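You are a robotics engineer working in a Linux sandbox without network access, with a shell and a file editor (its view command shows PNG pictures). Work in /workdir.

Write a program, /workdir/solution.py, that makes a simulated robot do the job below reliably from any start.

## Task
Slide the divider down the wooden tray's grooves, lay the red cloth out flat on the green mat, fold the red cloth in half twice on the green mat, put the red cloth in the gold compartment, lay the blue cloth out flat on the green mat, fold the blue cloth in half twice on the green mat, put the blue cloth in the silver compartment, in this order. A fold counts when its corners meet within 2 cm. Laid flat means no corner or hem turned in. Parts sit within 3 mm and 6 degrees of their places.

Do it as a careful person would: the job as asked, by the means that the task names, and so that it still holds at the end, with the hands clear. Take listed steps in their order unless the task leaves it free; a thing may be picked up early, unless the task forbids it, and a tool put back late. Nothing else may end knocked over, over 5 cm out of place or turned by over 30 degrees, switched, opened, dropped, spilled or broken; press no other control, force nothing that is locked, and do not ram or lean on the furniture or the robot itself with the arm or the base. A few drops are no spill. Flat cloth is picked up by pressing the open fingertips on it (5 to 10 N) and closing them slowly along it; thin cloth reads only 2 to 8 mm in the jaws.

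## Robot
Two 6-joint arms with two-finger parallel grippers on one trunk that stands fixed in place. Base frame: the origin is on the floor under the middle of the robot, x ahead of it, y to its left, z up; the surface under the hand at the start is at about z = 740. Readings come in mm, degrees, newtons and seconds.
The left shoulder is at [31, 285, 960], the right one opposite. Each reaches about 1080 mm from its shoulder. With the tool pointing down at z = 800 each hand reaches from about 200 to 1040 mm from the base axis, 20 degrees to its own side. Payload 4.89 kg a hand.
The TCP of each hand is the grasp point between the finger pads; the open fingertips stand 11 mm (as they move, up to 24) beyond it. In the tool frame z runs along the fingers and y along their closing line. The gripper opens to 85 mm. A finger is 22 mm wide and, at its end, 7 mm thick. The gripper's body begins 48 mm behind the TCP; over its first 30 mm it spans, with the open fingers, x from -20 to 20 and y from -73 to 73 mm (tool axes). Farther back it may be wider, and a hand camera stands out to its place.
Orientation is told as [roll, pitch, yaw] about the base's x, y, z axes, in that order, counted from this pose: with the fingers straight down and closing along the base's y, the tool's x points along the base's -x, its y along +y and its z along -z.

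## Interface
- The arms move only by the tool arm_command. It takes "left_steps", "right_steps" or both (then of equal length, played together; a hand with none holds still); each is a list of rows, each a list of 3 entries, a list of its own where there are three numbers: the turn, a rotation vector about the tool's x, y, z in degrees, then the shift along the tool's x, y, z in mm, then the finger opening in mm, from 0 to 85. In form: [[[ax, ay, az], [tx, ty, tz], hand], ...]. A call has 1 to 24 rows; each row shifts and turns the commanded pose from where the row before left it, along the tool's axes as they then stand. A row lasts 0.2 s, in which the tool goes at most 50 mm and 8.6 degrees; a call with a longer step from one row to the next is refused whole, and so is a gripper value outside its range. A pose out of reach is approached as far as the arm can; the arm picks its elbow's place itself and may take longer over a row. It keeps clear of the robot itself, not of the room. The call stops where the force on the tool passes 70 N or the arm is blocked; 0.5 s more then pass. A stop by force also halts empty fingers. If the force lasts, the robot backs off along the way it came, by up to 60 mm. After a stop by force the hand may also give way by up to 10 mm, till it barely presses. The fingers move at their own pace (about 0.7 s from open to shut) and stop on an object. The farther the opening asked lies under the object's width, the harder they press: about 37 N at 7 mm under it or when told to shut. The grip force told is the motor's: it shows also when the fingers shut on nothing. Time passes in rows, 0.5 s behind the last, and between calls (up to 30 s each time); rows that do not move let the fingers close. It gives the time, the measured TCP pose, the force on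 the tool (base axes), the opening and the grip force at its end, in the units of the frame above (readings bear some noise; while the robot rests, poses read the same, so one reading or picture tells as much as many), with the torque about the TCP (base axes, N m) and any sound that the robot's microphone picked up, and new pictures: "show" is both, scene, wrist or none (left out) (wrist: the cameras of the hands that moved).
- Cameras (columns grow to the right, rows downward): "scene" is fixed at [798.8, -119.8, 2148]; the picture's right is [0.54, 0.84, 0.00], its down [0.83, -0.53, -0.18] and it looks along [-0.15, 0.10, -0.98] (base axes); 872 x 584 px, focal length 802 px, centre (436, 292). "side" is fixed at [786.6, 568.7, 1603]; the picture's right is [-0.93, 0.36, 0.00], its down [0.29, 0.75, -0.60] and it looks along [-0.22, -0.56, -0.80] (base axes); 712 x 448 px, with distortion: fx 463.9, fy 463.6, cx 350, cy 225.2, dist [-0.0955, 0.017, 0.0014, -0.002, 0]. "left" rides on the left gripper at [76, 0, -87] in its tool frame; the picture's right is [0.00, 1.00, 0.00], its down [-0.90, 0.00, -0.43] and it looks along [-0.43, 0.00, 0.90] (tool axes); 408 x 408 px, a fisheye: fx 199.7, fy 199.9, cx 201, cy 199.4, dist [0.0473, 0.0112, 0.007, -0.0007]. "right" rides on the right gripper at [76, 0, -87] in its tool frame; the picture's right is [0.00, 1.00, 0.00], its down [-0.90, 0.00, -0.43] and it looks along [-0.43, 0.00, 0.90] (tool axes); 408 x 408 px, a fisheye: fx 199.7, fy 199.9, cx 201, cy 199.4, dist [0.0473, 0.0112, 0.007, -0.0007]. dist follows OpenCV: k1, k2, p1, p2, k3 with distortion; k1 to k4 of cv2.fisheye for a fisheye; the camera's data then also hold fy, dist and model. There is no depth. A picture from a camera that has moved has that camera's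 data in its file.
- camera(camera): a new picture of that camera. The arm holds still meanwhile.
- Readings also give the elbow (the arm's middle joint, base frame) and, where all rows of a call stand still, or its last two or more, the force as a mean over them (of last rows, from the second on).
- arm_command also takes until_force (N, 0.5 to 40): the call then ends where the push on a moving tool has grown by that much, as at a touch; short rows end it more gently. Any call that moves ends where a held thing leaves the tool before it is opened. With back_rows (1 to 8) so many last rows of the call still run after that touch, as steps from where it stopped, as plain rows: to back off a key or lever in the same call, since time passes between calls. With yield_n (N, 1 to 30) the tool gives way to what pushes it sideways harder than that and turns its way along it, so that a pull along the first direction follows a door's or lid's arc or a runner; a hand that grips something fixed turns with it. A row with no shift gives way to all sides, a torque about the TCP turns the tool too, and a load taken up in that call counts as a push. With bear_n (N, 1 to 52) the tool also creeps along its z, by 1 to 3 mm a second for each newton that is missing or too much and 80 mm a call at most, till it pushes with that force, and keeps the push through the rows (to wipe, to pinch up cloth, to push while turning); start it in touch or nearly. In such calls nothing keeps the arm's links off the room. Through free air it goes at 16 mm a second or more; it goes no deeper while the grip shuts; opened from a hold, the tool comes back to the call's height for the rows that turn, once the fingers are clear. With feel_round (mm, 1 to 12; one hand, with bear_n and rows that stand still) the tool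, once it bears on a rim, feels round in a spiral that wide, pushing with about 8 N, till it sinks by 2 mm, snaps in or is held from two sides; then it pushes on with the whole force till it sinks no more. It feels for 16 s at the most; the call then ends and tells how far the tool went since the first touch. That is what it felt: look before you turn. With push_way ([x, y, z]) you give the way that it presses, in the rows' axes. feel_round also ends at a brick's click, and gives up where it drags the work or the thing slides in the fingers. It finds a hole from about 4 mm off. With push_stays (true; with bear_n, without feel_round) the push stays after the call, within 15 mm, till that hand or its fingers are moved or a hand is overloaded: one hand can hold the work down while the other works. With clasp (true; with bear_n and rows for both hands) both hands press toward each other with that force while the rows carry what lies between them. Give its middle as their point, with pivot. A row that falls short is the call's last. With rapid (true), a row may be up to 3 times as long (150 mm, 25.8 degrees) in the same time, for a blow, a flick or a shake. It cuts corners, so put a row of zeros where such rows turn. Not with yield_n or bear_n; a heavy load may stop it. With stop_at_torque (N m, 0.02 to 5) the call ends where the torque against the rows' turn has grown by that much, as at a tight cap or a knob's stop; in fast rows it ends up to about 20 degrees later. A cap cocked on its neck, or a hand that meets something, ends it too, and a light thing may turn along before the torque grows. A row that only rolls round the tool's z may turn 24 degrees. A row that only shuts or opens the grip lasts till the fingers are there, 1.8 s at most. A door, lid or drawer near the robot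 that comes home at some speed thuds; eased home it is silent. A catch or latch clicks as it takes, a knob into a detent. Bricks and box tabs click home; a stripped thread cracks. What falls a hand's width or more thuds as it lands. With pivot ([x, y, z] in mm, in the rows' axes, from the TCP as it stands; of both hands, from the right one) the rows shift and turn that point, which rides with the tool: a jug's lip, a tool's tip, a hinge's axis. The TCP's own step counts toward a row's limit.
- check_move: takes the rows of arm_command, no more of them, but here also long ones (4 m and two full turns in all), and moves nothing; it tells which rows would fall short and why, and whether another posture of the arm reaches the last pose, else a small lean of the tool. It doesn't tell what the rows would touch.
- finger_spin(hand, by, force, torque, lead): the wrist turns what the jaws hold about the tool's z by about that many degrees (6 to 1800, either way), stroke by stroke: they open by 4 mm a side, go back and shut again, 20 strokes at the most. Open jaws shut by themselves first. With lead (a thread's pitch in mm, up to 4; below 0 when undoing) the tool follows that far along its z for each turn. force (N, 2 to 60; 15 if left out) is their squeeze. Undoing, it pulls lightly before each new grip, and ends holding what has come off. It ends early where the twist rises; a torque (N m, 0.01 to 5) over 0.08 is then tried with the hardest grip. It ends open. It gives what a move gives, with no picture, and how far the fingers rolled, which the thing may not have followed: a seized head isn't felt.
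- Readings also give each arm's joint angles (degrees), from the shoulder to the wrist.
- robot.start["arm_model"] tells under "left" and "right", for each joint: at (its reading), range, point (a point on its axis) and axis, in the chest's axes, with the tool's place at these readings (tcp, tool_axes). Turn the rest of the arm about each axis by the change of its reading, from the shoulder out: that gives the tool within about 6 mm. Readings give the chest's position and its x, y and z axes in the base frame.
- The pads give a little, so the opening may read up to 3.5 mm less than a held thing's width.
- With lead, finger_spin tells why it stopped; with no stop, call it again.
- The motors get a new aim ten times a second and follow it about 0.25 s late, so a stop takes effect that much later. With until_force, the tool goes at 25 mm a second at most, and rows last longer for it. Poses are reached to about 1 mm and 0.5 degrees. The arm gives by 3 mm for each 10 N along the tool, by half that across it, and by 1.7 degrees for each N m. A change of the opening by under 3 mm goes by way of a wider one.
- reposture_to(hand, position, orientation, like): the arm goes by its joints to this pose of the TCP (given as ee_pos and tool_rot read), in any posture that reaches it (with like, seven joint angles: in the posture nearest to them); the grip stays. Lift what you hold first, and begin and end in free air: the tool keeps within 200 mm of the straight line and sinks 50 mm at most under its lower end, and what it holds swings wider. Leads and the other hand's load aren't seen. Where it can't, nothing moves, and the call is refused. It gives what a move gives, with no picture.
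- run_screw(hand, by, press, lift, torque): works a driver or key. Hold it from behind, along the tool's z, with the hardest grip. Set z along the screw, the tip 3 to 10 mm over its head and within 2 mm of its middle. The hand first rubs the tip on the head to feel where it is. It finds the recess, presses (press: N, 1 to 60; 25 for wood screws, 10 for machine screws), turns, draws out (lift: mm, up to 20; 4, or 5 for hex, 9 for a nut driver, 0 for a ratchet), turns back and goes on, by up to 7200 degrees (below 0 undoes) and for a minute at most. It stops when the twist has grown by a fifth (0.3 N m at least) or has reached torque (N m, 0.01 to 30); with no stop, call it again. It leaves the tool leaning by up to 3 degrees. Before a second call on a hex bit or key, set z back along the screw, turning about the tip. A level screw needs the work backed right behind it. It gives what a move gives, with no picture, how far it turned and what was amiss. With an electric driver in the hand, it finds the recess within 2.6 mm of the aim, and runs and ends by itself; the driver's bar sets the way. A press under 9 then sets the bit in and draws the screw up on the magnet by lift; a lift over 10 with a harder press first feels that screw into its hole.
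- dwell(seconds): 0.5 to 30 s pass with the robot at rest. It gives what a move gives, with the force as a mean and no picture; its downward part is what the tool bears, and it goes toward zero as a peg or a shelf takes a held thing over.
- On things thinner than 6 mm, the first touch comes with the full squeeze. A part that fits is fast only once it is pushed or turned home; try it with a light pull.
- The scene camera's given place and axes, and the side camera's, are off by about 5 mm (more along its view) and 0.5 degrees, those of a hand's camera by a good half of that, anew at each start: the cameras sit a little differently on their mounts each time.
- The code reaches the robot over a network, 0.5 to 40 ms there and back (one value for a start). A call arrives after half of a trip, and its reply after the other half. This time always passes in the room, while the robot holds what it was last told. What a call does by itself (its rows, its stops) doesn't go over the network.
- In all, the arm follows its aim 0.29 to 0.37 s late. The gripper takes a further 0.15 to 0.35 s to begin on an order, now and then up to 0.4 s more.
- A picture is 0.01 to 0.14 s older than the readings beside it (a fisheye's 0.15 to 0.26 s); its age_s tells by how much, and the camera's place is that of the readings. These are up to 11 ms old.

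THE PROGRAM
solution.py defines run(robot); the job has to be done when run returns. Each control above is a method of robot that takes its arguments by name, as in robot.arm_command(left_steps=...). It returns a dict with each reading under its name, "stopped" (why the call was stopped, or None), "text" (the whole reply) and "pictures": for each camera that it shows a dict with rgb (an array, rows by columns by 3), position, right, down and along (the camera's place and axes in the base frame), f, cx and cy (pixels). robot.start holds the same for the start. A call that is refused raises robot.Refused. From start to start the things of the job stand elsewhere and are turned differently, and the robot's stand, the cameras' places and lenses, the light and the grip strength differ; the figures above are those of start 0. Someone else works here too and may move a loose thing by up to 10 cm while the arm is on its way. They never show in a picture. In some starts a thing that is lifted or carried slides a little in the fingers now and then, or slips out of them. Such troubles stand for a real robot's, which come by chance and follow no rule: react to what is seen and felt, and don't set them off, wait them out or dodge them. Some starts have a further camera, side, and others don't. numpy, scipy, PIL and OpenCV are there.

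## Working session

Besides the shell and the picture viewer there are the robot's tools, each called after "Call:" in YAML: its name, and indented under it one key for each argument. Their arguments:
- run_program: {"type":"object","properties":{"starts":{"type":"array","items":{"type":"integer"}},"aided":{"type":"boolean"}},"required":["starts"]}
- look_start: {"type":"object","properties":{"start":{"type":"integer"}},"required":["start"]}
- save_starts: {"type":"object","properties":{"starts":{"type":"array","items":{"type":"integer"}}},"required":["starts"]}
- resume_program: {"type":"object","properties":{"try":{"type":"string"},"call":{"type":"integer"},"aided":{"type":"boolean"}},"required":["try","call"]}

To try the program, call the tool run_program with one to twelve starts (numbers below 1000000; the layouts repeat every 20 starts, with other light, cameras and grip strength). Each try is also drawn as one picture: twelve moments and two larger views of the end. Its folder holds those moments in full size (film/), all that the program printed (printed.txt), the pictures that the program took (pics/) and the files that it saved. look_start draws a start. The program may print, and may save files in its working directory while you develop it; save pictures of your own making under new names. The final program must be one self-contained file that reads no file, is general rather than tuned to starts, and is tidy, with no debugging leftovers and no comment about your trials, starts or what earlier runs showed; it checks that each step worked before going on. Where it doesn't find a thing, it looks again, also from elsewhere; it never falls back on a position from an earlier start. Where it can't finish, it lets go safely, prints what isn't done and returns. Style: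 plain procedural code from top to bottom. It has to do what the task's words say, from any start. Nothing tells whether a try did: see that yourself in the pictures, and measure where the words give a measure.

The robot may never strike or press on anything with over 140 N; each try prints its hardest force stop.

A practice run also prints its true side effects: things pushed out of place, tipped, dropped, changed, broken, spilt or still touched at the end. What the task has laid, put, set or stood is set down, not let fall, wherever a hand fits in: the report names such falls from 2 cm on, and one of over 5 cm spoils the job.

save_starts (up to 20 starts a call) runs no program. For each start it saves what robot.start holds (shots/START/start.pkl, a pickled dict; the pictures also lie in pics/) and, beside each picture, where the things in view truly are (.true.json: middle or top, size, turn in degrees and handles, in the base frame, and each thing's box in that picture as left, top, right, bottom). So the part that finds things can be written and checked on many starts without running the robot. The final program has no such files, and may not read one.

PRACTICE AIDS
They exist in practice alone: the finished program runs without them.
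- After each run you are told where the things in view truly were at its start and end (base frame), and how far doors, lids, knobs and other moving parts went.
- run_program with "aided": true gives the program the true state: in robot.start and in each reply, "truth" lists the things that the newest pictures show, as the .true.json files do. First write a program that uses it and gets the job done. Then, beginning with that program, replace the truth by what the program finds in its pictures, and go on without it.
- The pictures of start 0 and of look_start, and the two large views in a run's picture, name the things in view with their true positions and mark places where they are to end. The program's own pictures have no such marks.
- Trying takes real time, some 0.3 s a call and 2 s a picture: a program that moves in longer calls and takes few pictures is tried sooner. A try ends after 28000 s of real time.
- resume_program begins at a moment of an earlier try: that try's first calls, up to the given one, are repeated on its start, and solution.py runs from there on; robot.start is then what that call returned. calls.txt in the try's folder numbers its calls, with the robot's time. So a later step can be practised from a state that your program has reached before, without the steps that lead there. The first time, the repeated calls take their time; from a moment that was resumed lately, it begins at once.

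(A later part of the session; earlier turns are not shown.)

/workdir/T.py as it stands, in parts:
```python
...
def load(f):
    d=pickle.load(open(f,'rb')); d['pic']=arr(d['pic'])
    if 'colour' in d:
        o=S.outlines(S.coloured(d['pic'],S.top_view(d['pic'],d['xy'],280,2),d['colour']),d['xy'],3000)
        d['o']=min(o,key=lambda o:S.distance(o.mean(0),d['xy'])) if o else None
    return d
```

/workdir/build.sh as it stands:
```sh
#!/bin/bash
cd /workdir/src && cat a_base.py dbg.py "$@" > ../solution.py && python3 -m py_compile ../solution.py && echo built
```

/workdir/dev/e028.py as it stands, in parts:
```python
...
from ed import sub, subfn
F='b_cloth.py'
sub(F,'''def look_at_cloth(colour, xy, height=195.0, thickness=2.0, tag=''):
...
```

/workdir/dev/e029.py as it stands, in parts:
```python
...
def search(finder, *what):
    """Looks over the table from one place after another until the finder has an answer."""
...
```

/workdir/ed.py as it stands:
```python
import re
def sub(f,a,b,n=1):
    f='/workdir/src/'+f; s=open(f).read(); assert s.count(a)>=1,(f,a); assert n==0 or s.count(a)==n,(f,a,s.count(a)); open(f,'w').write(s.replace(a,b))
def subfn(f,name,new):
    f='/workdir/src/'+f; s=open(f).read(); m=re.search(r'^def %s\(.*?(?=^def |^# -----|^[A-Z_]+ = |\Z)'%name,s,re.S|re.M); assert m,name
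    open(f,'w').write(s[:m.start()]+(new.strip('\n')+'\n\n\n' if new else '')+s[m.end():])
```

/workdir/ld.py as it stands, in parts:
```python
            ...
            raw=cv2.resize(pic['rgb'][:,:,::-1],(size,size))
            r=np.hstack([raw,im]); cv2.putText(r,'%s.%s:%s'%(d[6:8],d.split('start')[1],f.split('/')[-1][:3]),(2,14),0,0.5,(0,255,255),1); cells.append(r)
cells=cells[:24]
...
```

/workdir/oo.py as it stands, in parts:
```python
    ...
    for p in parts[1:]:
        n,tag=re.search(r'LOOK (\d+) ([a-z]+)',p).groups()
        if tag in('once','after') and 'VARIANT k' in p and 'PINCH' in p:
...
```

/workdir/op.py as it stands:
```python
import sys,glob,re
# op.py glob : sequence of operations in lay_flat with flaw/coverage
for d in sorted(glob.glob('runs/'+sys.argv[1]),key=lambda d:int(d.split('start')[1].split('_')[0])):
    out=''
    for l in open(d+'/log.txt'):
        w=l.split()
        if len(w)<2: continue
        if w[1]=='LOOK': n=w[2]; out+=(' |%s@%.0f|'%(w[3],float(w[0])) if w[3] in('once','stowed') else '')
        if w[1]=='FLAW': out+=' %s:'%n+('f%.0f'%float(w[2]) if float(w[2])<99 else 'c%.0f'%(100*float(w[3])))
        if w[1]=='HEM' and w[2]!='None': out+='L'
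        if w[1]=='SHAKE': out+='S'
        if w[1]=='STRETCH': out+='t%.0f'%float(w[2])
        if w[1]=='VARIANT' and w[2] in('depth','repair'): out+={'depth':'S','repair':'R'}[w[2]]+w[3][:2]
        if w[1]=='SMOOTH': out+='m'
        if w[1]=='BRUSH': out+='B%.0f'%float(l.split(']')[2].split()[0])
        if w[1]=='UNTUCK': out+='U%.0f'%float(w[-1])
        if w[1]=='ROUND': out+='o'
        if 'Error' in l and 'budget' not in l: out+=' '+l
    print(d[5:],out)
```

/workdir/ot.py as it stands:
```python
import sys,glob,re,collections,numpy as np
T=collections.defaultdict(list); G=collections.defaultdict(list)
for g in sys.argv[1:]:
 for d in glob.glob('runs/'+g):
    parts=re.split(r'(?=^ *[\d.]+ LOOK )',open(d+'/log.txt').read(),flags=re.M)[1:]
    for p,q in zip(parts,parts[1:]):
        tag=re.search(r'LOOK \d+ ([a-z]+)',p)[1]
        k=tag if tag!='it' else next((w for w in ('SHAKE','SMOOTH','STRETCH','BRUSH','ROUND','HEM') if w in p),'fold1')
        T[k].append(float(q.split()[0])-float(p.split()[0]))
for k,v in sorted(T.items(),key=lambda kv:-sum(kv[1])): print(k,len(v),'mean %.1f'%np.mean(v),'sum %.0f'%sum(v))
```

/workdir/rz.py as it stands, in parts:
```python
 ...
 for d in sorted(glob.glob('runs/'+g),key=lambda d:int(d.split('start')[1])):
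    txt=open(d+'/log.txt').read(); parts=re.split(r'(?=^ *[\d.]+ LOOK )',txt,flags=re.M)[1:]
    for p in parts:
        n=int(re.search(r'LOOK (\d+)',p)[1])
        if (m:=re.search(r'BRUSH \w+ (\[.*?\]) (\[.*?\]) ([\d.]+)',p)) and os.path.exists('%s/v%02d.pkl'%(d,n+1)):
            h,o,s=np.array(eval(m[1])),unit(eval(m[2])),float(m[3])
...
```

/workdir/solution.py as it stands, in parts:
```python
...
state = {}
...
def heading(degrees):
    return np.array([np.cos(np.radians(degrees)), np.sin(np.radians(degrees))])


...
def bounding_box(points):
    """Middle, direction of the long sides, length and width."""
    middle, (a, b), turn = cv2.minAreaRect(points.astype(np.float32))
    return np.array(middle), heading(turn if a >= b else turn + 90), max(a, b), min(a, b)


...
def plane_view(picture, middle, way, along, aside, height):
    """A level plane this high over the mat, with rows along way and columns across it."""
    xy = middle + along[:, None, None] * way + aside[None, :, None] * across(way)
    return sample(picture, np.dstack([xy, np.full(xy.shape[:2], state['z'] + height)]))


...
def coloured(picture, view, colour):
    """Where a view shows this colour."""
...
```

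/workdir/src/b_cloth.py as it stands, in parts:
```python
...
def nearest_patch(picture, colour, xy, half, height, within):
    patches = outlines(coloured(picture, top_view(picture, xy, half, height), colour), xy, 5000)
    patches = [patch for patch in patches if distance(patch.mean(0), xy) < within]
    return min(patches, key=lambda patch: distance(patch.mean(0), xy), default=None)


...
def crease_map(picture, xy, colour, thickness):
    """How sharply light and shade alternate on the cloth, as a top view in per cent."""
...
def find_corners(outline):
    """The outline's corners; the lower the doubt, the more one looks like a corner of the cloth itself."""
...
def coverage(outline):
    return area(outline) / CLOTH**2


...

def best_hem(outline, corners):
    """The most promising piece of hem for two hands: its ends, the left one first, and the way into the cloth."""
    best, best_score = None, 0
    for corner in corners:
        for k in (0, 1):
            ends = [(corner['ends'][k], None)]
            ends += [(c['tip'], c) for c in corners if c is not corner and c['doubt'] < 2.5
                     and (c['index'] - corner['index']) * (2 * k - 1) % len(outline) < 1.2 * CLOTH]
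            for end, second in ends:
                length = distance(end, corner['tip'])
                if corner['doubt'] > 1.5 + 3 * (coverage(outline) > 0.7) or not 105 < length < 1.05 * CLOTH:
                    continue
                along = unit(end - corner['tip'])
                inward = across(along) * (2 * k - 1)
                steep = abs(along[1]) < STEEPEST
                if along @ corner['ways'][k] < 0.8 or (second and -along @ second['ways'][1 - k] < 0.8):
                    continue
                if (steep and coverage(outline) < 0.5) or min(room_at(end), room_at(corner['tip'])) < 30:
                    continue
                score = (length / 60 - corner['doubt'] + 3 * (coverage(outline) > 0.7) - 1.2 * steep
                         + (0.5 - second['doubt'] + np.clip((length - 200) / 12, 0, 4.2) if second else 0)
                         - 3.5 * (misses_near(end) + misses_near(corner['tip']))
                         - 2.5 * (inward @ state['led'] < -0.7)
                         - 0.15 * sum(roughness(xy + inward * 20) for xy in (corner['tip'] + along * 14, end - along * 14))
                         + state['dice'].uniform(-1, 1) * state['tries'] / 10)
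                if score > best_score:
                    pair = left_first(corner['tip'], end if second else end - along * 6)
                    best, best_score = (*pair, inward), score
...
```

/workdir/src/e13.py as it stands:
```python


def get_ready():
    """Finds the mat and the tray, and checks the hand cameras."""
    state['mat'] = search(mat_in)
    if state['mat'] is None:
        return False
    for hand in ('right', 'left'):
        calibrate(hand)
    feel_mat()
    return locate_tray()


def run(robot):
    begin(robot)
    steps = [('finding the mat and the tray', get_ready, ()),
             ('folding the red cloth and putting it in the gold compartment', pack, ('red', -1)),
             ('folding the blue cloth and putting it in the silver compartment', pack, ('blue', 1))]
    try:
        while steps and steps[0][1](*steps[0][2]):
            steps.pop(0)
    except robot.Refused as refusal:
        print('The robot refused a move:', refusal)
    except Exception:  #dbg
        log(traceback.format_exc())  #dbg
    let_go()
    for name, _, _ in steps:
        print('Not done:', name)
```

```bash
cd /workdir; python3 op.py '029_*' | cut -c1-600; python3 fa.py '029_*' | cut -c1-480; python3 ot.py '029_*'
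```

```text
029_start12  2:c20S 3:c30L 4:c50L 5:c85m 6:f18L 7:f21m 8:f5 |once@224| |stowed@381|S 16:c47L 17:c83m 18:f26t13 19:f20B15 20:f20L 21:f23m 22:f20B15 23:f22t14 24:f24B15 25:f22Lo 26:f21L 27:f29m
029_start13  2:c20S 3:c58L 4:c76m 5:c81Lo 6:c79L 7:c72Lo 8:c79L 9:f30m 10:f7 |once@249|S 19:c59L 20:c73m 21:c81L 22:f25m 23:f8B11
029_start14  2:c20S 3:c29L 4:c54Lo 5:c56L 6:c85m 7:f17L 8:f31m 9:f19B14 10:f10L 11:f21m 12:f9L 13:f22m 14:f9L 15:f27m 16:f9S 17:f10L 18:f30t30 19:f17t11 20:f11B16 21:f10L 22:f31m 23:f10L 24:f32m 25:f9L 26:c86m 27:f10S 28:f11L
029_start15  2:c20S 3:c59L 4:c86m 5:f36B19 6:f6 |once@168| |stowed@257| 12:c24S 13:c38S 14:c39S 15:c36S 16:c62S 17:c67S 18:c63L 19:c70m 20:c81L 21:c87m 22:f17B18 23:f19L 24:f32m 25:f17B17 26:f21t16 27:f20t13
029_start16  2:c20S 3:c43L 4:c59L 5:f21m 6:f9t9 7:f7 |once@179| |stowed@262|S 12:c48L 13:c83m 14:f31t12 15:f18t14 16:f37B12 17:f18L 18:f18m 19:f14B11 20:f11L 21:f23m 22:f9B7 23:f11t11 24:f4 |once@549| |stowed@659|S
029_start17  2:c19S 3:c55S 4:c56S 5:c43L 6:c70m 7:c72Lo 8:c64L 9:f28m 10:f8t8 11:f14L 12:f29m 13:f7 |once@325|S 18:c67L 19:f26m 20:f8 |once@476|S 25:c43S 26:c42S 27:c36S
029_start18  2:c19S 3:c61L 4:c76m 5:c79Lo 6:c77L 7:f19m 8:f12L 9:c85m 10:f11B9 11:f6 |once@276|S 16:c38L 17:c40L 18:c40S 19:c31S 20:c29S 21:c30S 22:c33S 23:c28S
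029_start19  2:c20S 3:c60L 4:c88m 5:f38B23 6:f29L 7:f23m 8:f5 |once@202| |stowed@309| 15:c25S 16:c41L 17:c70m 18:c74Lo 19:c73L 20:c73m 21:c75L 22:f14m 23:f8 |once@541|S 27:c48L 28:f25m
029_start20  2:c20S 3:c39L 4:c55Lo 5:c57L 6:c52L 7:f23m 8:f8t8 9:f7t7 10:f4 |once@235|S 14:c47S 15:c44S 16:c49S 17:c60L 18:f30m 19:f9t9 20:f7 |once@464|S 26:c33S 27:c41L
029_start21  2:c19S 3:c35L 4:c41L 5:c66L 6:f33m 7:f7 |once@210| |stowed@328|S 14:c36L 15:c35L 16:c86m 17:f11B8 18:f14B8 19:f11L 20:f22m 21:f9L 22:f27m 23:f11B5 24:f8L
029_start22  2:c20S 3:c54L 4:c77m 5:c82Lo 6:c88L 7:c82m 8:f60L 9:f12m 10:f6 |once@280|S 17:c40L 18:c65L 19:c86m 20:f10B7 21:f15t15 22:f4 |once@653| |stowed@787|S
029_start23  2:c20S 3:c54L 4:c56Lo 5:c55L 6:f24m 7:f15t15 8:f7t6 9:f7 |once@222| |stowed@282|S 14:c64L 15:c75m 16:c86Lo 17:c84L 18:f14m 19:f4 |once@456| |stowed@541| 24:c24S 26:c26S 27:c40S 28:c44S
29.12 @224 |once:9 124x253 f2 a4 k[80.0,38] [1.5,2.6] |after:10 123x258 f2 a0 k[78.5,35] [1.6,1.9] |after:11 123x258 f2 a7 k[77.0,41] [1.7,2.0] |after:12 122x257 f2 a12 k[75.5,38] [2.3,2.3] |again:13 127x131 f7 a3 G15 w3.1 [2.8,2.5] |stowed:14 126x133 f10 a0 G32 w4.4
29.13 @249 |once:11 123x256 f4 a1 k[80.0,38] [1.8,1.9] |after:12 124x258 f3 a1 k[78.5,35] [1.9,2.6] |after:13 122x257 f3 a14 k[77.0,41] [1.8,2.0] |after:14 124x259 f4 a1 k[75.5,38] [1.7,2.1] |after:15 123x258 f2 a4 k[74.0,35] [1.7,1.7] |after:16 123x258 f3 a3 k[72.5,41] [2.5,2.2] |again:17 125x130 f6 a4 G30 w1.3
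29.15 @168 |once:7 127x256 f2 a2 k[80.0,38] [2.2,2.1] |again:8 125x127 f2 a4 G4 w0.7 [8.3,2.2] |again:9 123x124 f7 a6 G13 w2.7 [2.9,2.2] |stowed:10 125x128 f6 a0 G10 w3.6
29.16 @179 |once:8 126x256 f2 a4 k[80.0,38] [2.1,2.6] |again:9 126x129 f3 a5 G13 w1.1 [3.0,2.2] |stowed:10 126x127 f6 a1 G23 w2.1
29.16 @549 |once:25 125x258 f4 a1 k[80.0,38] [1.8,2.1] |after:26 124x257 f2 a4 k[78.5,35] [2.0,2.2] |after:27 123x256 f2 a5 k[77.0,41] [2.3,2.0] |stowed:28 128x130 f12 a9 G38 w3.1
29.17 @325 |once:14 123x259 f5 a5 k[80.0,38] [2.0,1.7] |after:15 122x257 f6 a3 k[78.5,35] [2.1,2.1] |again:16 130x143 f18 a14 G70 w2.5
29.17 @476 |once:21 125x252 f3 a3 k[80.0,38] [1.7,1.9] |after:22 123x259 f3 a0 k[78.5,35] [2.4,1.9] |again:23 126x129 f5 a8 G21 w0.8
29.18 @276 |once:12 123x258 f3 a2 k[80.0,38] [1.5,2.4] |after:13 123x259 f5 a1 k[78.5,35] [2.2,2.6] |again:14 123x130 f4 a2 G-0 w14.2
29.19 @202 |once:9 126x256 f2 a4 k[80.0,38] [1.8,2.0] |after:10 125x257 f2 a2 k[78.5,35] [2.1,1.8] |again:11 124x128 f5 a0 G10 w0.9 [8.6,2.0] |again:12 121x124 f4 a2 G10 w3.0 [3.0,5.4] |stowed:13 120x127 f6 a4 G15 w2.9
29.19 @541 |once:24 128x259 f4 a5 k[80.0,38] [2.2,2.1] |again:25 132x140 f16 a7 G61 w3.6
29.20 @235 |once:11 123x259 f6 a6 k[80.0,38] [2.1,1.6] |again:12 124x128 f6 a12 G-0 w12.3
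29.20 @464 |once:21 126x254 f2 a2 k[80.0,38] [1.7,2.0] |after:22 125x252 f4 a1 k[78.5,35] [2.0,1.9] |after:23 122x256 f6 a6 k[77.0,41] [2.5,2.2] |again:24 123x132 f10 a2 G32 w3.7
29.21 @210 |once:8 125x255 f2 a1 k[80.0,38] [1.8,2.0] |after:9 124x259 f6 a4 k[78.5,35] [2.3,2.1] |again:10 124x132 f7 a11 G1 w1.4 [2.2,2.4] |again:11 124x125 f8 a14 G10 w2.8 [2.5,1.9] |stowed:12 131x136 f16 a32 G55 w2.8
29.22 @280 |once:11 124x256 f2 a1 k[80.0,38] [1.9,2.2] |after:12 124x254 f5 a1 k[78.5,35] [1.8,2.5] |after:13 123x258 f5 a4 k[77.0,41] [4.7,2.3] |after:14 122x258 f6 a1 k[75.5,38] [2.2,2.5] |again:15 126x130 f7 a3 G23 w2.8
29.22 @653 |once:23 123x260 f6 a3 k[80.0,38] [2.0,2.1] |after:24 123x260 f3 a3 k[78.5,35] [2.0,2.4] |after:25 122x259 f4 a5 k[77.0,41] [2.8,2.1] |again:26 123x131 f9 a11 G-0 w2.1 [3.6,2.8] |stowed:27 125x130 f8 a15 G-0 w3.2
29.23 @222 |once:10 122x253 f8 a3 k[80.0,38] [2.5,2.3] |again:11 125x130 f7 a1 G13 w3.7 [2.3,2.7] |stowed:12 127x127 f10 a5 G10 w3.6
29.23 @456 |once:20 125x256 f4 a2 k[80.0,38] [1.3,2.1] |after:21 124x258 f3 a2 k[78.5,35] [2.2,2.1] |stowed:22 128x129 f6 a3 G2 w1.8
HEM 65 mean 33.9 sum 2203
after 23 mean 34.8 sum 801
SMOOTH 49 mean 14.4 sum 708
fold1 33 mean 19.2 sum 634
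once 17 mean 36.7 sum 624
SHAKE 21 mean 27.9 sum 587
pile 16 mean 32.2 sum 516
spoilt 12 mean 29.7 sum 356
BRUSH 17 mean 20.0 sum 340
again 18 mean 16.2 sum 292
STRETCH 16 mean 12.4 sum 198
ROUND 11 mean 15.3 sum 169
stowed 9 mean 2.2 sum 20
```

```bash
cd /workdir; cat qz.py; python3 qz.py 310 6 29.12:13 29.12:14 29.13:17 29.15:8 29.15:9 29.15:10 29.16:9 29.16:10 29.16:28 29.17:16 29.17:23 29.18:14 29.19:11 29.19:13 29.19:25 29.20:12 29.20:24 29.21:10 29.21:11 29.21:12 29.22:15 29.22:26 29.22:27 29.23:11 29.23:12 29.23:22
```

```text
import sys,pickle,cv2,numpy as np,glob,re
exec(open('solution.py').read().split('def get_ready')[0])
# qz.py size cols run.start:n ... : edge-enhanced packets
size,cols=int(sys.argv[1]),int(sys.argv[2]); ims=[]; half=78
state['z']=741.0
def log(*a): pass
for a in sys.argv[3:]:
    r,s,n=re.split('[.:]',a); d=pickle.load(open(f'runs/0{r}_start{s}/v{int(n):02d}.pkl','rb')); pic=d['pic']; h=12 if d['tag']=='stowed' else 8
    o=nearest_patch(pic,d['colour'],d['xy'],280,h,160); m=bounding_box(o)[0]
    sx=np.linspace(-half,half,size); im=plane_view(pic,m,heading(0),sx,sx,h)
    ms=coloured(pic,im,d['colour']).astype(np.float32); g=np.log(im.sum(2)+10); e=cv2.erode(ms,np.ones((7,7)))
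    lo=gaussian_filter(g*e,12)/(gaussian_filter(e,12)+1e-6)
    v=np.where(ms>0,np.clip(150+(gaussian_filter(g,1)-lo)*700,0,255),60).astype(np.uint8); im=np.dstack([v,v,np.where(ms>0,v,20)]).astype(np.uint8).copy()
    cv2.putText(im,a,(2,14),0,0.5,(0,255,255),1); ims.append(im)
while len(ims)%cols: ims.append(np.zeros((size,size,3),np.uint8))
cv2.imwrite('pics/a.png',np.vstack([np.hstack(ims[i:i+cols]) for i in range(0,len(ims),cols)]))
```

View /workdir/pics/a.png

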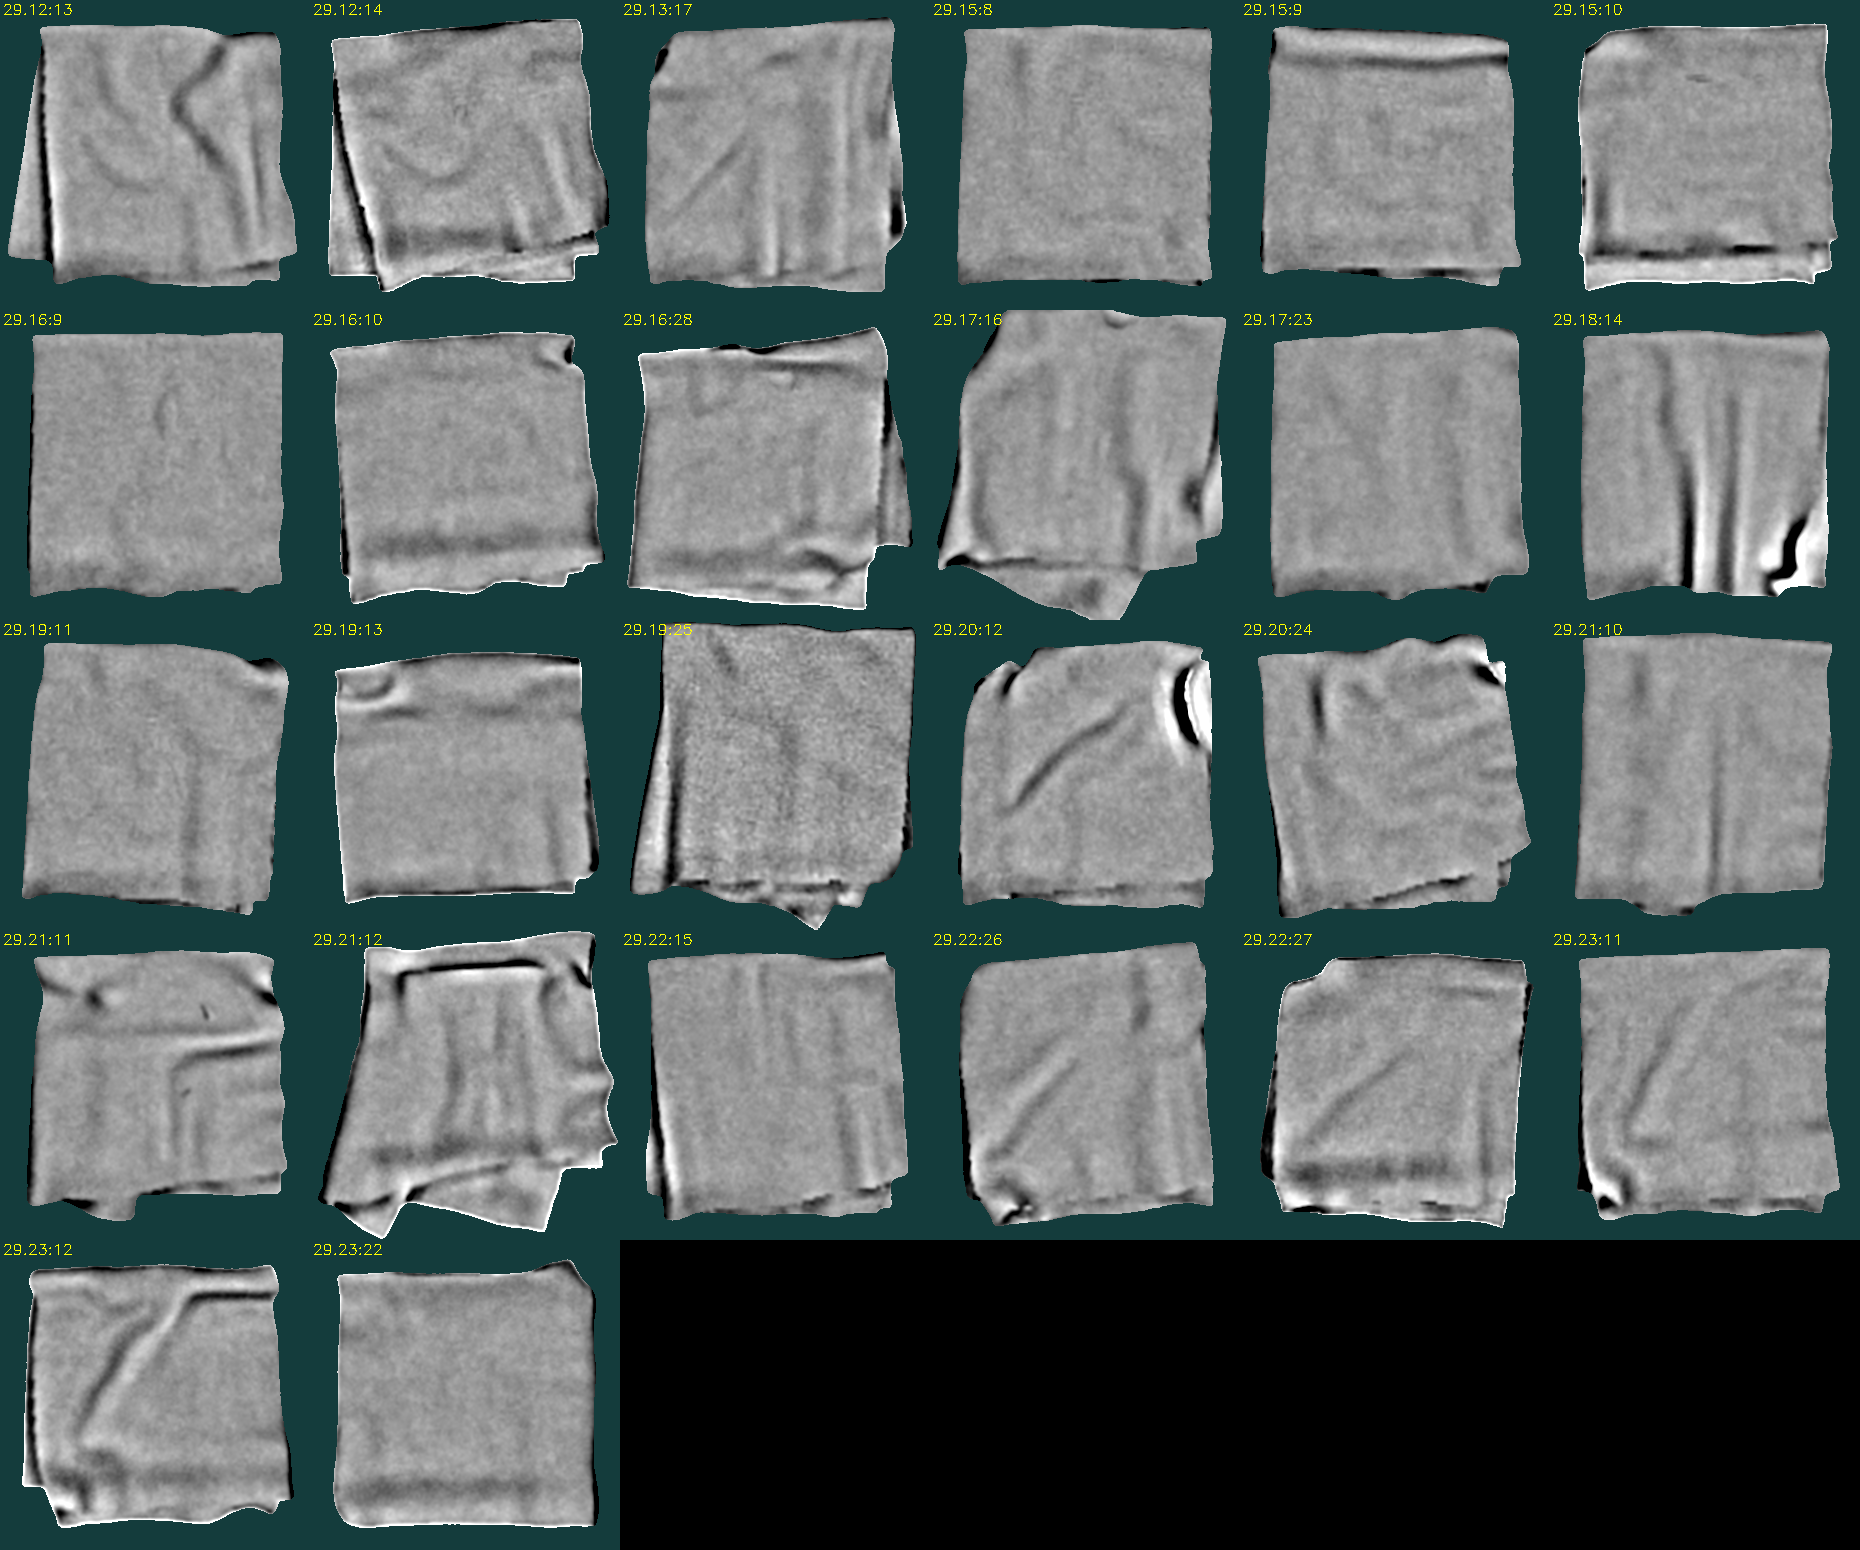

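```bash
cd /workdir; ls dev; grep -h -o "variant('[a-z_]*'.*" dev/*.py | cut -c1-150 | sort | uniq -c; for v in 016 019 021 023 024 025 026; do echo "== $v"; python3 - <<E
import re
s=open('src/b_cloth_$v.py').read()
for n in ('fold_once','fold_again'):
    m=re.search(r'^def %s\(.*?(?=^def |^# -----|\Z)'%n,s,re.S|re.M)
    if m: print(m[0].strip()[:1700])
E
done
```

```text
cloth1.py
e027.py
e028.py
e029.py
e1.py
e2.py
e3.py
e4.py
e5.py
e6.py
e7.py
flaw.py
ik.py
lib0.py
lib1.py
t1.py
t2.py
      1 variant('bias', 0, 2.5), crease + along * 14, (lean, lean))
      1 variant('hold', True, True, False)  #dbg
      1 variant('jolt', True, False):
      1 variant('kind', (72, 42, 7), (72, 42, 4.5), (79, 38, 7))
      1 variant('kind', (82, 40), (95, 50))
      1 variant('nudge', 3, 6)
      1 variant('release', (11 + 3 * (new_turn == 0), 14, 6), (18 + 2 * (new_turn == 0), 26, 18))
== 016
def fold_once(outline):
    """Halves the cloth, leaving the lower half a little wider so that a finger can reach it."""
    opening = 40
    a, b = cross_line(outline, heading(90))
    along = unit(a - b)
    aside = -across(along) * variant('shift1', 5, 8)
    spots, _ = side_by_side(a - along * 14 + aside, b + along * 14 + aside)
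    if not pinch(spots, opening):
        return iron_out(HANDS, opening)
    fold(spots, opening, 45)
def fold_again(outline):
    """Halves the strip. The left hand leans, so that its fingertips bear on the margin of the lower layer."""
    opening = variant('opening2', 34, 42)
    a, b = cross_line(outline, heading(45))
    along = unit(a - b)
    middle = (a + b) / 2 - across(along) * 2.5
    a, b = (np.mean([edge_ahead(outline, middle + across(along) * side * opening / 2, way) for side in (-1, 1)], 0)
            for way in (along, -along))
    lean = variant('lean', 20, 30)
    inset = variant('inset', 0, 3)
    spots, _ = side_by_side(a - along * (inset + HALF_FINGER * np.cos(np.radians(lean))), b + along * 13, (lean, 6))
    log('EDGE', a, along)  #dbg
    if not pinch(spots, opening):
        return iron_out(HANDS, opening)
    film(HANDS, 'pinched')  #dbg
    fold(spots, opening, 0)
== 019
def fold_once(outline):
    opening = variant('opening1', 40, 40, 34)
    a, b = cross_line(outline, heading(90))
    along = unit(a - b)
    aside = -across(along) * variant('shift1', 0, 2)
    spots, _ = side_by_side(a - along * 14 + aside, b + along * 14 + aside)
    if not pinch(spots, opening):
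        return iron_out(HANDS, opening)
    fold(spots, opening, 45)
def fold_again(outline):
    """Halves the strip. The left hand leans, so that its fingertips bear on the margin of the lower layer."""
    opening = variant('opening2', 42, 42, 36)
    a, b = cross_line(outline, heading(45))
    along = unit(a - b)
    middle = (a + b) / 2
    a, b = (np.mean([edge_ahead(outline, middle + across(along) * side * opening / 2, way) for side in (-1, 1)], 0)
            for way in (along, -along))
    lean = 30
    inset = variant('inset', 0, -2)
    spots, _ = side_by_side(a - along * (inset + HALF_FINGER * np.cos(np.radians(lean))), b + along * 13, (lean, 6))
    log('EDGE', a, along)  #dbg
    if not pinch(spots, opening):
        return iron_out(HANDS, opening)
    fold(spots, opening, 0)
== 021
def fold_once(outline):
    opening = 36
    a, b = cross_line(outline, heading(90))
    along = unit(a - b)
    aside = -across(along) * variant('shift1', 2)
    spots, _ = side_by_side(a - along * 14 + aside, b + along * 14 + aside)
    if not pinch(spots, opening):
        return iron_out(HANDS, opening)
    fold(spots, opening, 45)
def fold_again(outline):
    """Halves the strip. Its crease is lifted first, which arches both layers under the left hand."""
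    opening = variant('opening2', 46, 64)
    a, b = cross_line(outline, heading(45))
    along = unit(a - b)
    spots, _ = side_by_side(a - along * variant('inset', 16, 24), b + along * 16, (4, 21))
    lift = variant('lift', 0, 25, 25)
    if lift:
        if not pinch({'right': spots['right']}, opening):
            return iron_out(HANDS, opening)
        move({'right': [shifted('right', along * 3, lift)]}, step=15)
    if not pinch({'left': spots['left']} if lift else spots, opening):
        move({'right': [shifted('right', -along * 3, 4 - lift)]}, step=15)
        return iron_out(HANDS, opening)
    save(snap('left'), 'pinched')  #dbg
    fold(spots, opening, 0)
== 023
def fold_once(outline):
    opening = 36
    a, b = cross_line(outline, heading(90))
    along = unit(a - b)
    aside = -across(along) * variant('shift1', 3)
    spots, _ = side_by_side(a - along * 14 + aside, b + along * 14 + aside)
    if not pinch(spots, opening):
        return iron_out(HANDS, opening)
    fold(spots, opening, 45, state['mat'] + heading(45) * 25)
def fold_again(outline):
    """Halves the strip. It is dragged by its crease during the pinch, so that the mat can't hold the lower layer back."""
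    opening = 42
    a, b = cross_line(outline, heading(45))
    along = unit(a - b)
    spots, _ = side_by_side(a - along * 16, b + along * 14, (6, 19))
    if not pinch(spots, opening, drag=-along * variant('drag', 45, 70)):
        return iron_out(HANDS, opening)
    save(snap('left'), 'pinched')  #dbg
    fold(spots, opening, 0, state['mat'])
== 024
def fold_once(outline):
    opening = 36
    a, b = cross_line(outline, heading(90))
    along = unit(a - b)
    aside = -across(along) * variant('shift1', 3)
    spots, _ = side_by_side(a - along * 14 + aside, b + along * 14 + aside)
    if not pinch(spots, opening):
        return iron_out(HANDS, opening)
    fold(spots, opening, 45, state['mat'] + heading(45) * 25)
def fold_again(outline):
    """Halves the strip. The left hand leans, so that the corners of its fingertips bear on the lower layer."""
    opening = 42
    edge, crease, along = strip_middle(outline, opening)
    spots, _ = side_by_side(edge - along * 13, crease + along * 13, (30, 6))
    if not pinch(spots, opening):
        return iron_out(HANDS, opening)
    save(snap('left'), 'pinched')  #dbg
    fold(spots, opening, 0, state['mat'])
== 025
def fold_once(outline):
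    opening = 36
    a, b = cross_line(outline, heading(90))
    along = unit(a - b)
    aside = -across(along) * variant('shift1', 3)
    spots, _ = side_by_side(a - along * 14 + aside, b + along * 14 + aside)
    if not pinch(spots, opening):
        return iron_out(HANDS, opening)
    fold(spots, opening, 45, state['mat'] + heading(45) * 25)
def fold_again(outline):
    """Halves the strip. Both hands pinch it near its crease, where the lower layer follows the upper one."""
    kind, reach, opening = variant('kind', ('slide', 48, 50), ('slide', 58, 50), ('over', 72, 42), ('hop', 52, 42), ('over', 56, 42))
    edge, crease, along = strip_middle(outline, opening)
    lean = (135 - (reach - 14)) / 4 + 1.5
    spots, _ = side_by_side(crease + along * reach, crease + along * 14, (lean, lean))
    if not pinch(spots, opening):
        return iron_out(HANDS, opening)
    save(snap('left'), 'pinched')  #dbg
    if kind != 'over':
        height, gap = (3, 16) if kind == 'slide' else (14, 26)
        if kind == 'hop':
            move({h: [tip_pose(tip_of(h), 28, axes_of(h)), tip_pose(tip_of(h), height, axes_of(h))] for h in HANDS}, step=15, rest=1)
        else:
            move({h: [tip_pose(tip_of(h), height, axes_of(h))] for h in HANDS}, rest=1)
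        move({'left': [(None, None, gap)]}, rest=1)
        spots, _ = side_by_side(edge - along * 16, crease + along * 14, (6, lean))
        move({'left': [tip_pose(spots['left'][0], height, spots['left'][1])]}, step=12, rest=2)
        save(snap('left'), 'slid')  #dbg
        move({'left': [(None, None, 0)]}, rest=1)
        squeeze(HANDS)
        log('REGRIP', [opening_of(h) for h in HANDS])  #dbg
    fold(spots, opening, 0, state['mat'])
== 026
def fold_once(outline):
    opening = 36
    a, b = cross_line(outline, heading(90))
    along = unit(a - b)
    aside = -across(along) * variant('shift1', 3)
    spots, _ = side_by_side(a - along * 14 + aside, b + along * 14 + aside)
    if not pinch(spots, opening):
        return iron_out(HANDS, opening)
    fold(spots, opening, 45, state['mat'] + heading(45) * 25)
def fold_again(outline):
    """Halves the strip. Both hands pinch it near its crease, where the lower layer follows the upper one."""
    kind, reach, opening = variant('kind', ('over', 86, 42), ('hop', 70, 42), ('over', 78, 36), ('hop', 70, 42))
    edge, crease, along = strip_middle(outline, opening)
    lean = (135 - (reach - 14)) / 4 + 1.5
    spots, _ = side_by_side(crease + along * reach, crease + along * 14, (lean, lean))
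    if not pinch(spots, opening):
        return iron_out(HANDS, opening)
    save(snap('left'), 'pinched')  #dbg
    if kind == 'hop':
        move({h: [tip_pose(tip_of(h), height, axes_of(h)) for height in (30, 13)] for h in HANDS}, step=15, rest=1)
        spots, _ = side_by_side(edge - along * 18, crease + along * 14, (6, lean))
        for _ in range(2):
            move({'left': [(None, None, 28)]}, rest=1)
            move({'left': [tip_pose(spots['left'][0], 13, spots['left'][1])]}, step=12, rest=2)
            save(snap('left'), 'slid')  #dbg
            move({'left': [(None, None, 0)]}, rest=1)
            log('REGRIP', [opening_of(h) for h in HANDS])  #dbg
            if opening_of('left') < CROSSWISE:
                break
        squeeze(HANDS)
    fold(spots, opening, 0, state['mat'])
```

```bash
cd /workdir; python3 tr.py 210 9 029_start14:7,9,10,12,14,16,17,21,27 029_start21:16-24 029_start12:17-25 029_start16:13,14,15,16,17,19,20,22,24 029_start15:13-21 029_start18:15-23 029_start17:24-27
```

```text
(no output)
```

View /workdir/pics/a.png

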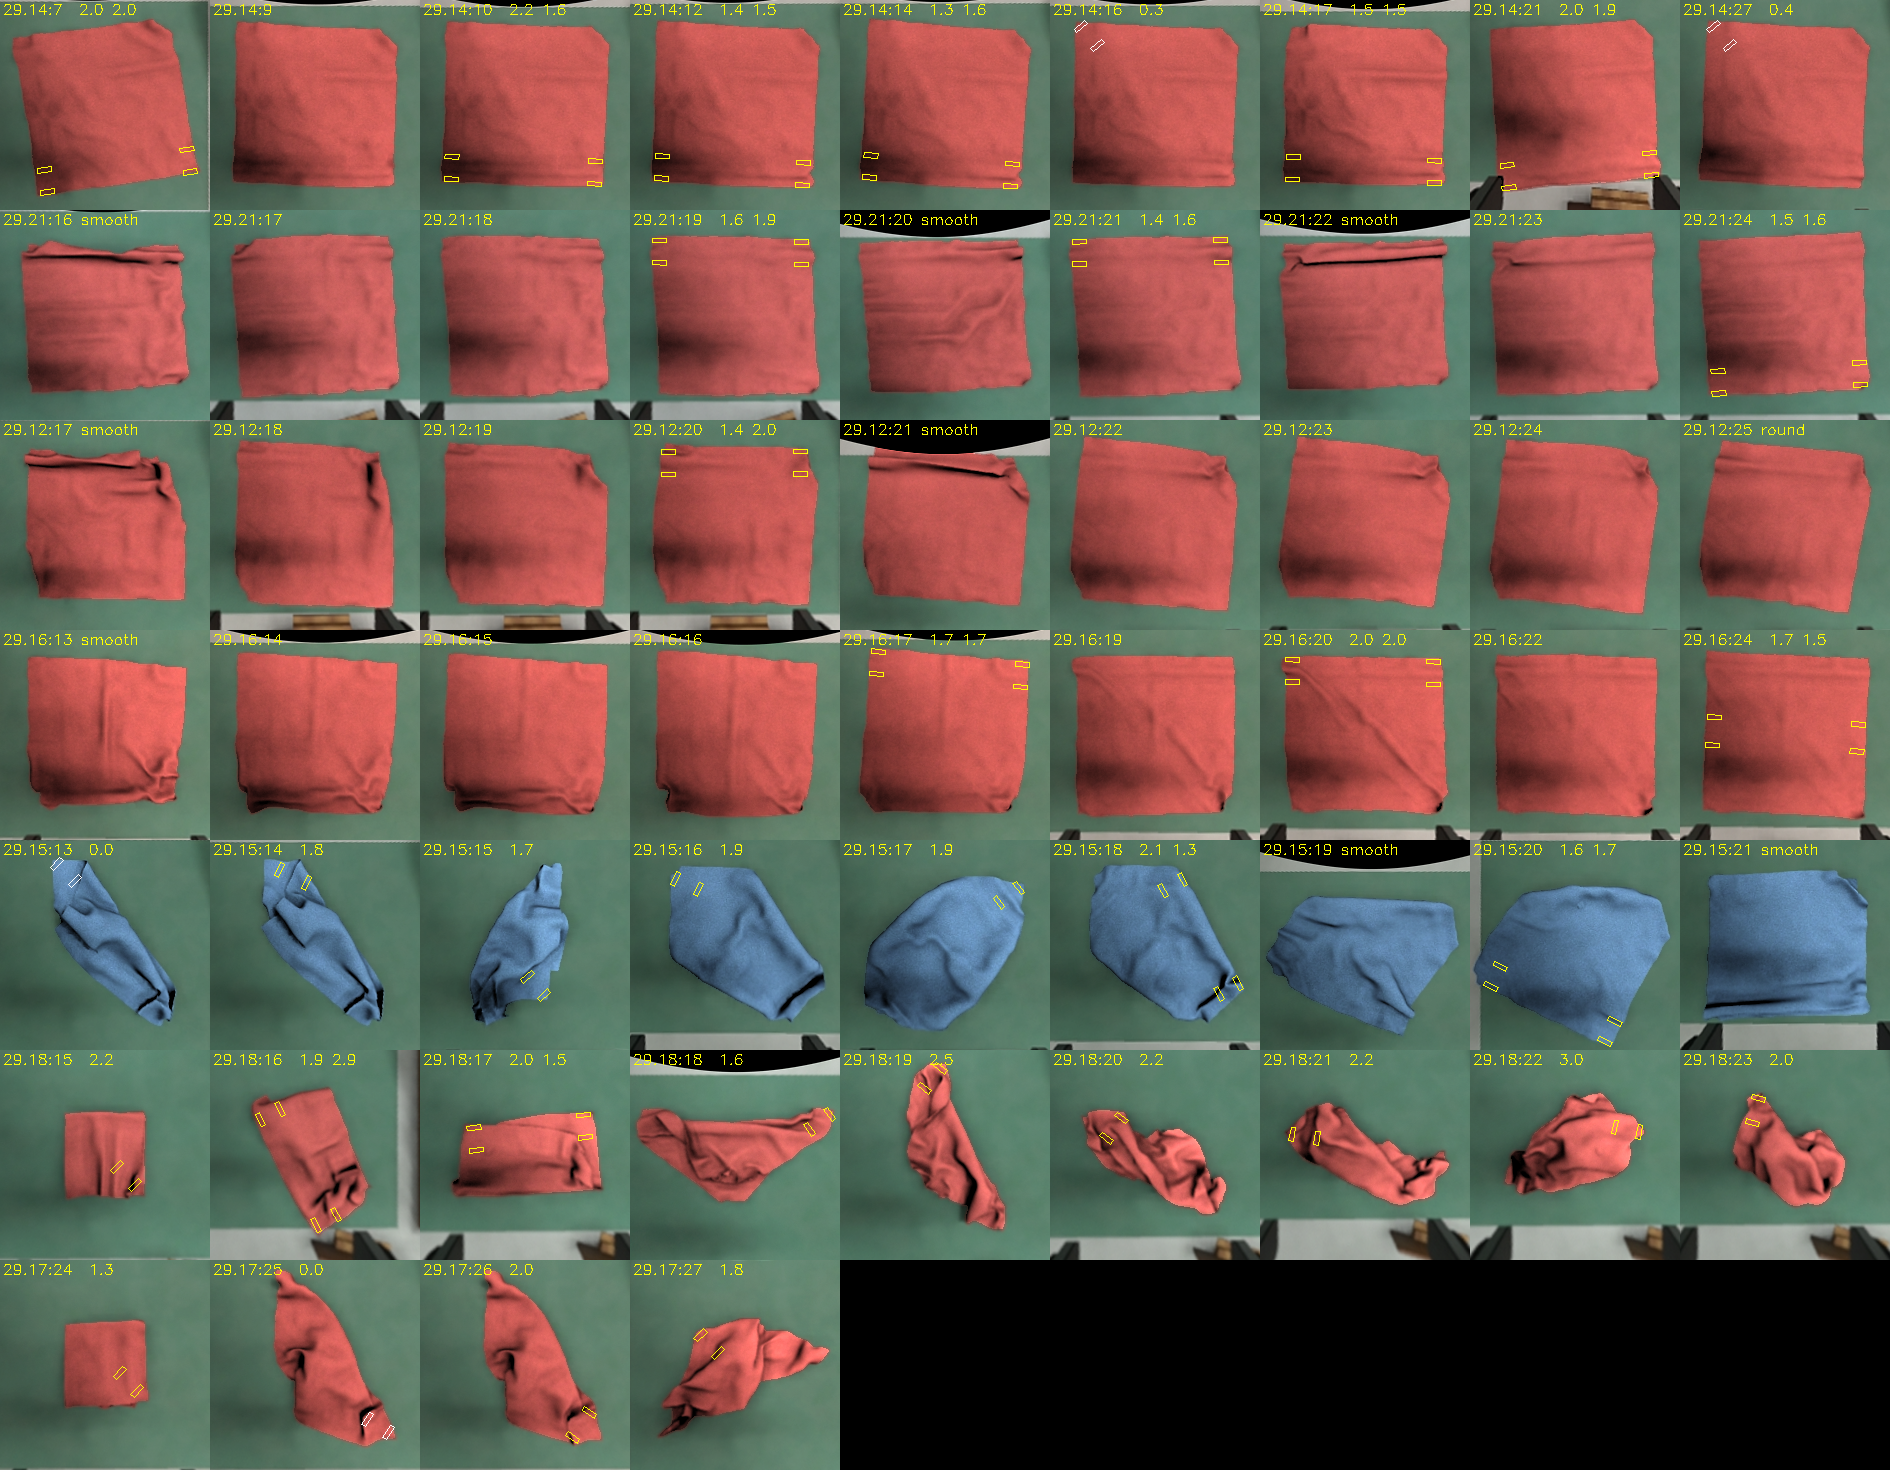

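```bash
cd /workdir; cat > jo.py <<'E'
import sys,glob,re,collections,numpy as np
R=collections.defaultdict(list)
for g in sys.argv[1:]:
 for d in glob.glob('runs/'+g):
    parts=re.split(r'(?=^ *[\d.]+ LOOK )',open(d+'/log.txt').read(),flags=re.M)[1:]
    cov=lambda p:(float(m[1])/254**2 if (m:=re.search(r'LOOK.*area ([\d.]+)',p)) else None)
    for i,p in enumerate(parts[:-2]):
        q=parts[i+2] if 'SMOOTH' in parts[i+1] else parts[i+1]
        if cov(p) is None or cov(q) is None: continue
        c='low' if cov(p)<.5 else 'mid' if cov(p)<.9 else 'high'
        if m:=re.search(r'VARIANT (jolt \w+)',p): R[c,m[1]].append(cov(q))
        if 'SHAKE' in p and (m:=re.search(r'PINCH \[([\d.]+)',p)):
            o=float(m[1]); tag=re.search(r'LOOK \d+ ([a-z]+)',p)[1]
            R['S',tag,'miss' if o<=.8 else 'thin' if o<2.1 else 'thick',''.join(re.findall(r'VARIANT (.*)',p))].append(cov(q)*(1 if 'HEM [' in q else -1))
for k in sorted(R): print(k,len(R[k]),'%.2f'%np.mean(np.abs(R[k])),*sorted(int(100*x) for x in R[k]))
E
python3 jo.py '026_*' '027_*' '028_*' '029_*'
python3 - <<'E'
from ed import sub
f='b_cloth.py'
sub(f,"def best_hem(outline, corners):","def best_hem(outline, corners, leeway):")
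sub(f,"best, best_score = None, 0","best, best_score = None, -leeway")
sub(f,"corner['doubt'] > 1.5 + 3 * (coverage(outline) > 0.7)","corner['doubt'] > 1.5 + leeway")
sub(f," - corner['doubt'] + 3 * (coverage(outline) > 0.7) - 1.2 * steep"," - corner['doubt'] - 1.2 * steep")
sub(f,"(steep and coverage(outline) < 0.5)","(steep and coverage(outline) < 0.5 - leeway / 20)")
E
./build.sh c_tray.py b_cloth.py e13.py; cat > hz2.py <<'E'
import sys,glob,pickle,cv2,numpy as np,re,os
exec(open('solution.py').read().split('def get_ready')[0])
state.update(z=741,mat=np.array([614.,15]),tray=(np.array([614.,330]),heading(0)),missed=[],led=np.zeros(2),tries=0,dice=np.random.default_rng(0))
def log(*a): pass
ims=[]; size=188; H=165
for g in sys.argv[1:]:
 for d in sorted(glob.glob('runs/'+g)):
    for p in re.split(r'(?=^ *[\d.]+ LOOK )',open(d+'/log.txt').read(),flags=re.M)[1:]:
        n,tag=re.search(r'LOOK (\d+) ([a-z]+)',p).groups()
        if tag!='it' or 'SHAKE' not in p: continue
        v=pickle.load(open('%s/v%02d.pkl'%(d,int(n)),'rb')); pic=v['pic']; o=nearest_patch(pic,v['colour'],v['xy'],280,2,120)
        state['creases']=crease_map(pic,v['xy'],v['colour'],2),v['xy']
        m=bounding_box(o)[0]; s=np.linspace(-H,H,size); im=plane_view(pic,m,heading(0),s,s,2)
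        ms=coloured(pic,im,v['colour']); gg=im.sum(2); mean=gg[ms].mean()
        im=np.clip(im/np.maximum(gg,1)[...,None]*np.where(ms,330+1.9*(gg-mean)*330/mean,gg*300/np.median(gg))[...,None],0,255)[:,:,::-1].astype(np.uint8).copy()
        c=find_corners(o)
        for lw,col in ((5,(255,255,255)),(3,(255,255,0)),(1.5,(0,255,255))):
            h=best_hem(o,c,lw)
            if h: cv2.line(im,*[tuple(int(x) for x in ((q-m)*size/2/H+size/2)[::-1]) for q in h[:2]],col,2)
        cv2.putText(im,'%s.%s:%s'%(d[6:8],d.split('start')[1],n),(2,12),0,0.4,(0,255,255),1); ims.append(im)
cols=10
while len(ims)%cols: ims.append(ims[0]*0)
cv2.imwrite('pics/a.png',np.vstack([np.hstack(ims[i:i+cols]) for i in range(0,len(ims),cols)]))
E
python3 hz2.py '026_*' '027_*' '028_*' '029_*'
```

```text
('S', 'again', 'miss', '') 1 0.28 27
('S', 'again', 'thick', '') 4 0.50 31 42 58 67
('S', 'again', 'thin', '') 8 0.54 -61 -30 40 44 59 62 65 66
('S', 'it', 'miss', '') 9 0.48 -55 -54 -45 -42 -39 -38 -33 -29 95
('S', 'it', 'thick', '') 17 0.40 -55 -45 -44 -42 -40 -35 -32 -32 -30 -29 34 36 39 41 42 43 54
('S', 'it', 'thin', '') 25 0.44 -66 -61 -57 -48 -46 -46 -46 -42 -36 -35 -35 -34 -32 -31 -31 -27 -27 35 40 40 44 51 57 60 62
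('S', 'pile', 'thick', '') 29 0.44 -55 -45 -45 -40 -36 28 30 32 34 35 35 35 38 40 42 42 43 43 45 47 48 48 49 49 50 51 57 59 60
('S', 'pile', 'thin', '') 41 0.46 -38 29 30 31 32 33 33 35 35 35 36 38 39 39 39 40 40 41 42 42 43 46 46 46 48 49 50 53 53 54 55 55 57 58 59 60 60 62 63 64 65
('S', 'spoilt', 'thick', '') 4 0.44 -46 32 38 58
('S', 'spoilt', 'thin', '') 15 0.52 -42 -32 35 40 46 47 48 50 57 59 63 64 64 64 66
('high', 'jolt False') 9 0.96 89 94 95 95 95 96 97 98 98
('high', 'jolt True') 10 0.98 95 95 95 96 97 98 98 98 98 99
('low', 'jolt False') 7 0.61 34 40 49 64 65 73 94
('low', 'jolt True') 9 0.67 39 39 53 55 59 71 90 92 96
('mid', 'jolt False') 9 0.88 55 78 81 85 96 97 97 97 99
('mid', 'jolt True') 17 0.88 52 72 75 80 81 90 90 90 94 94 95 95 95 96 96 97 99
built
```

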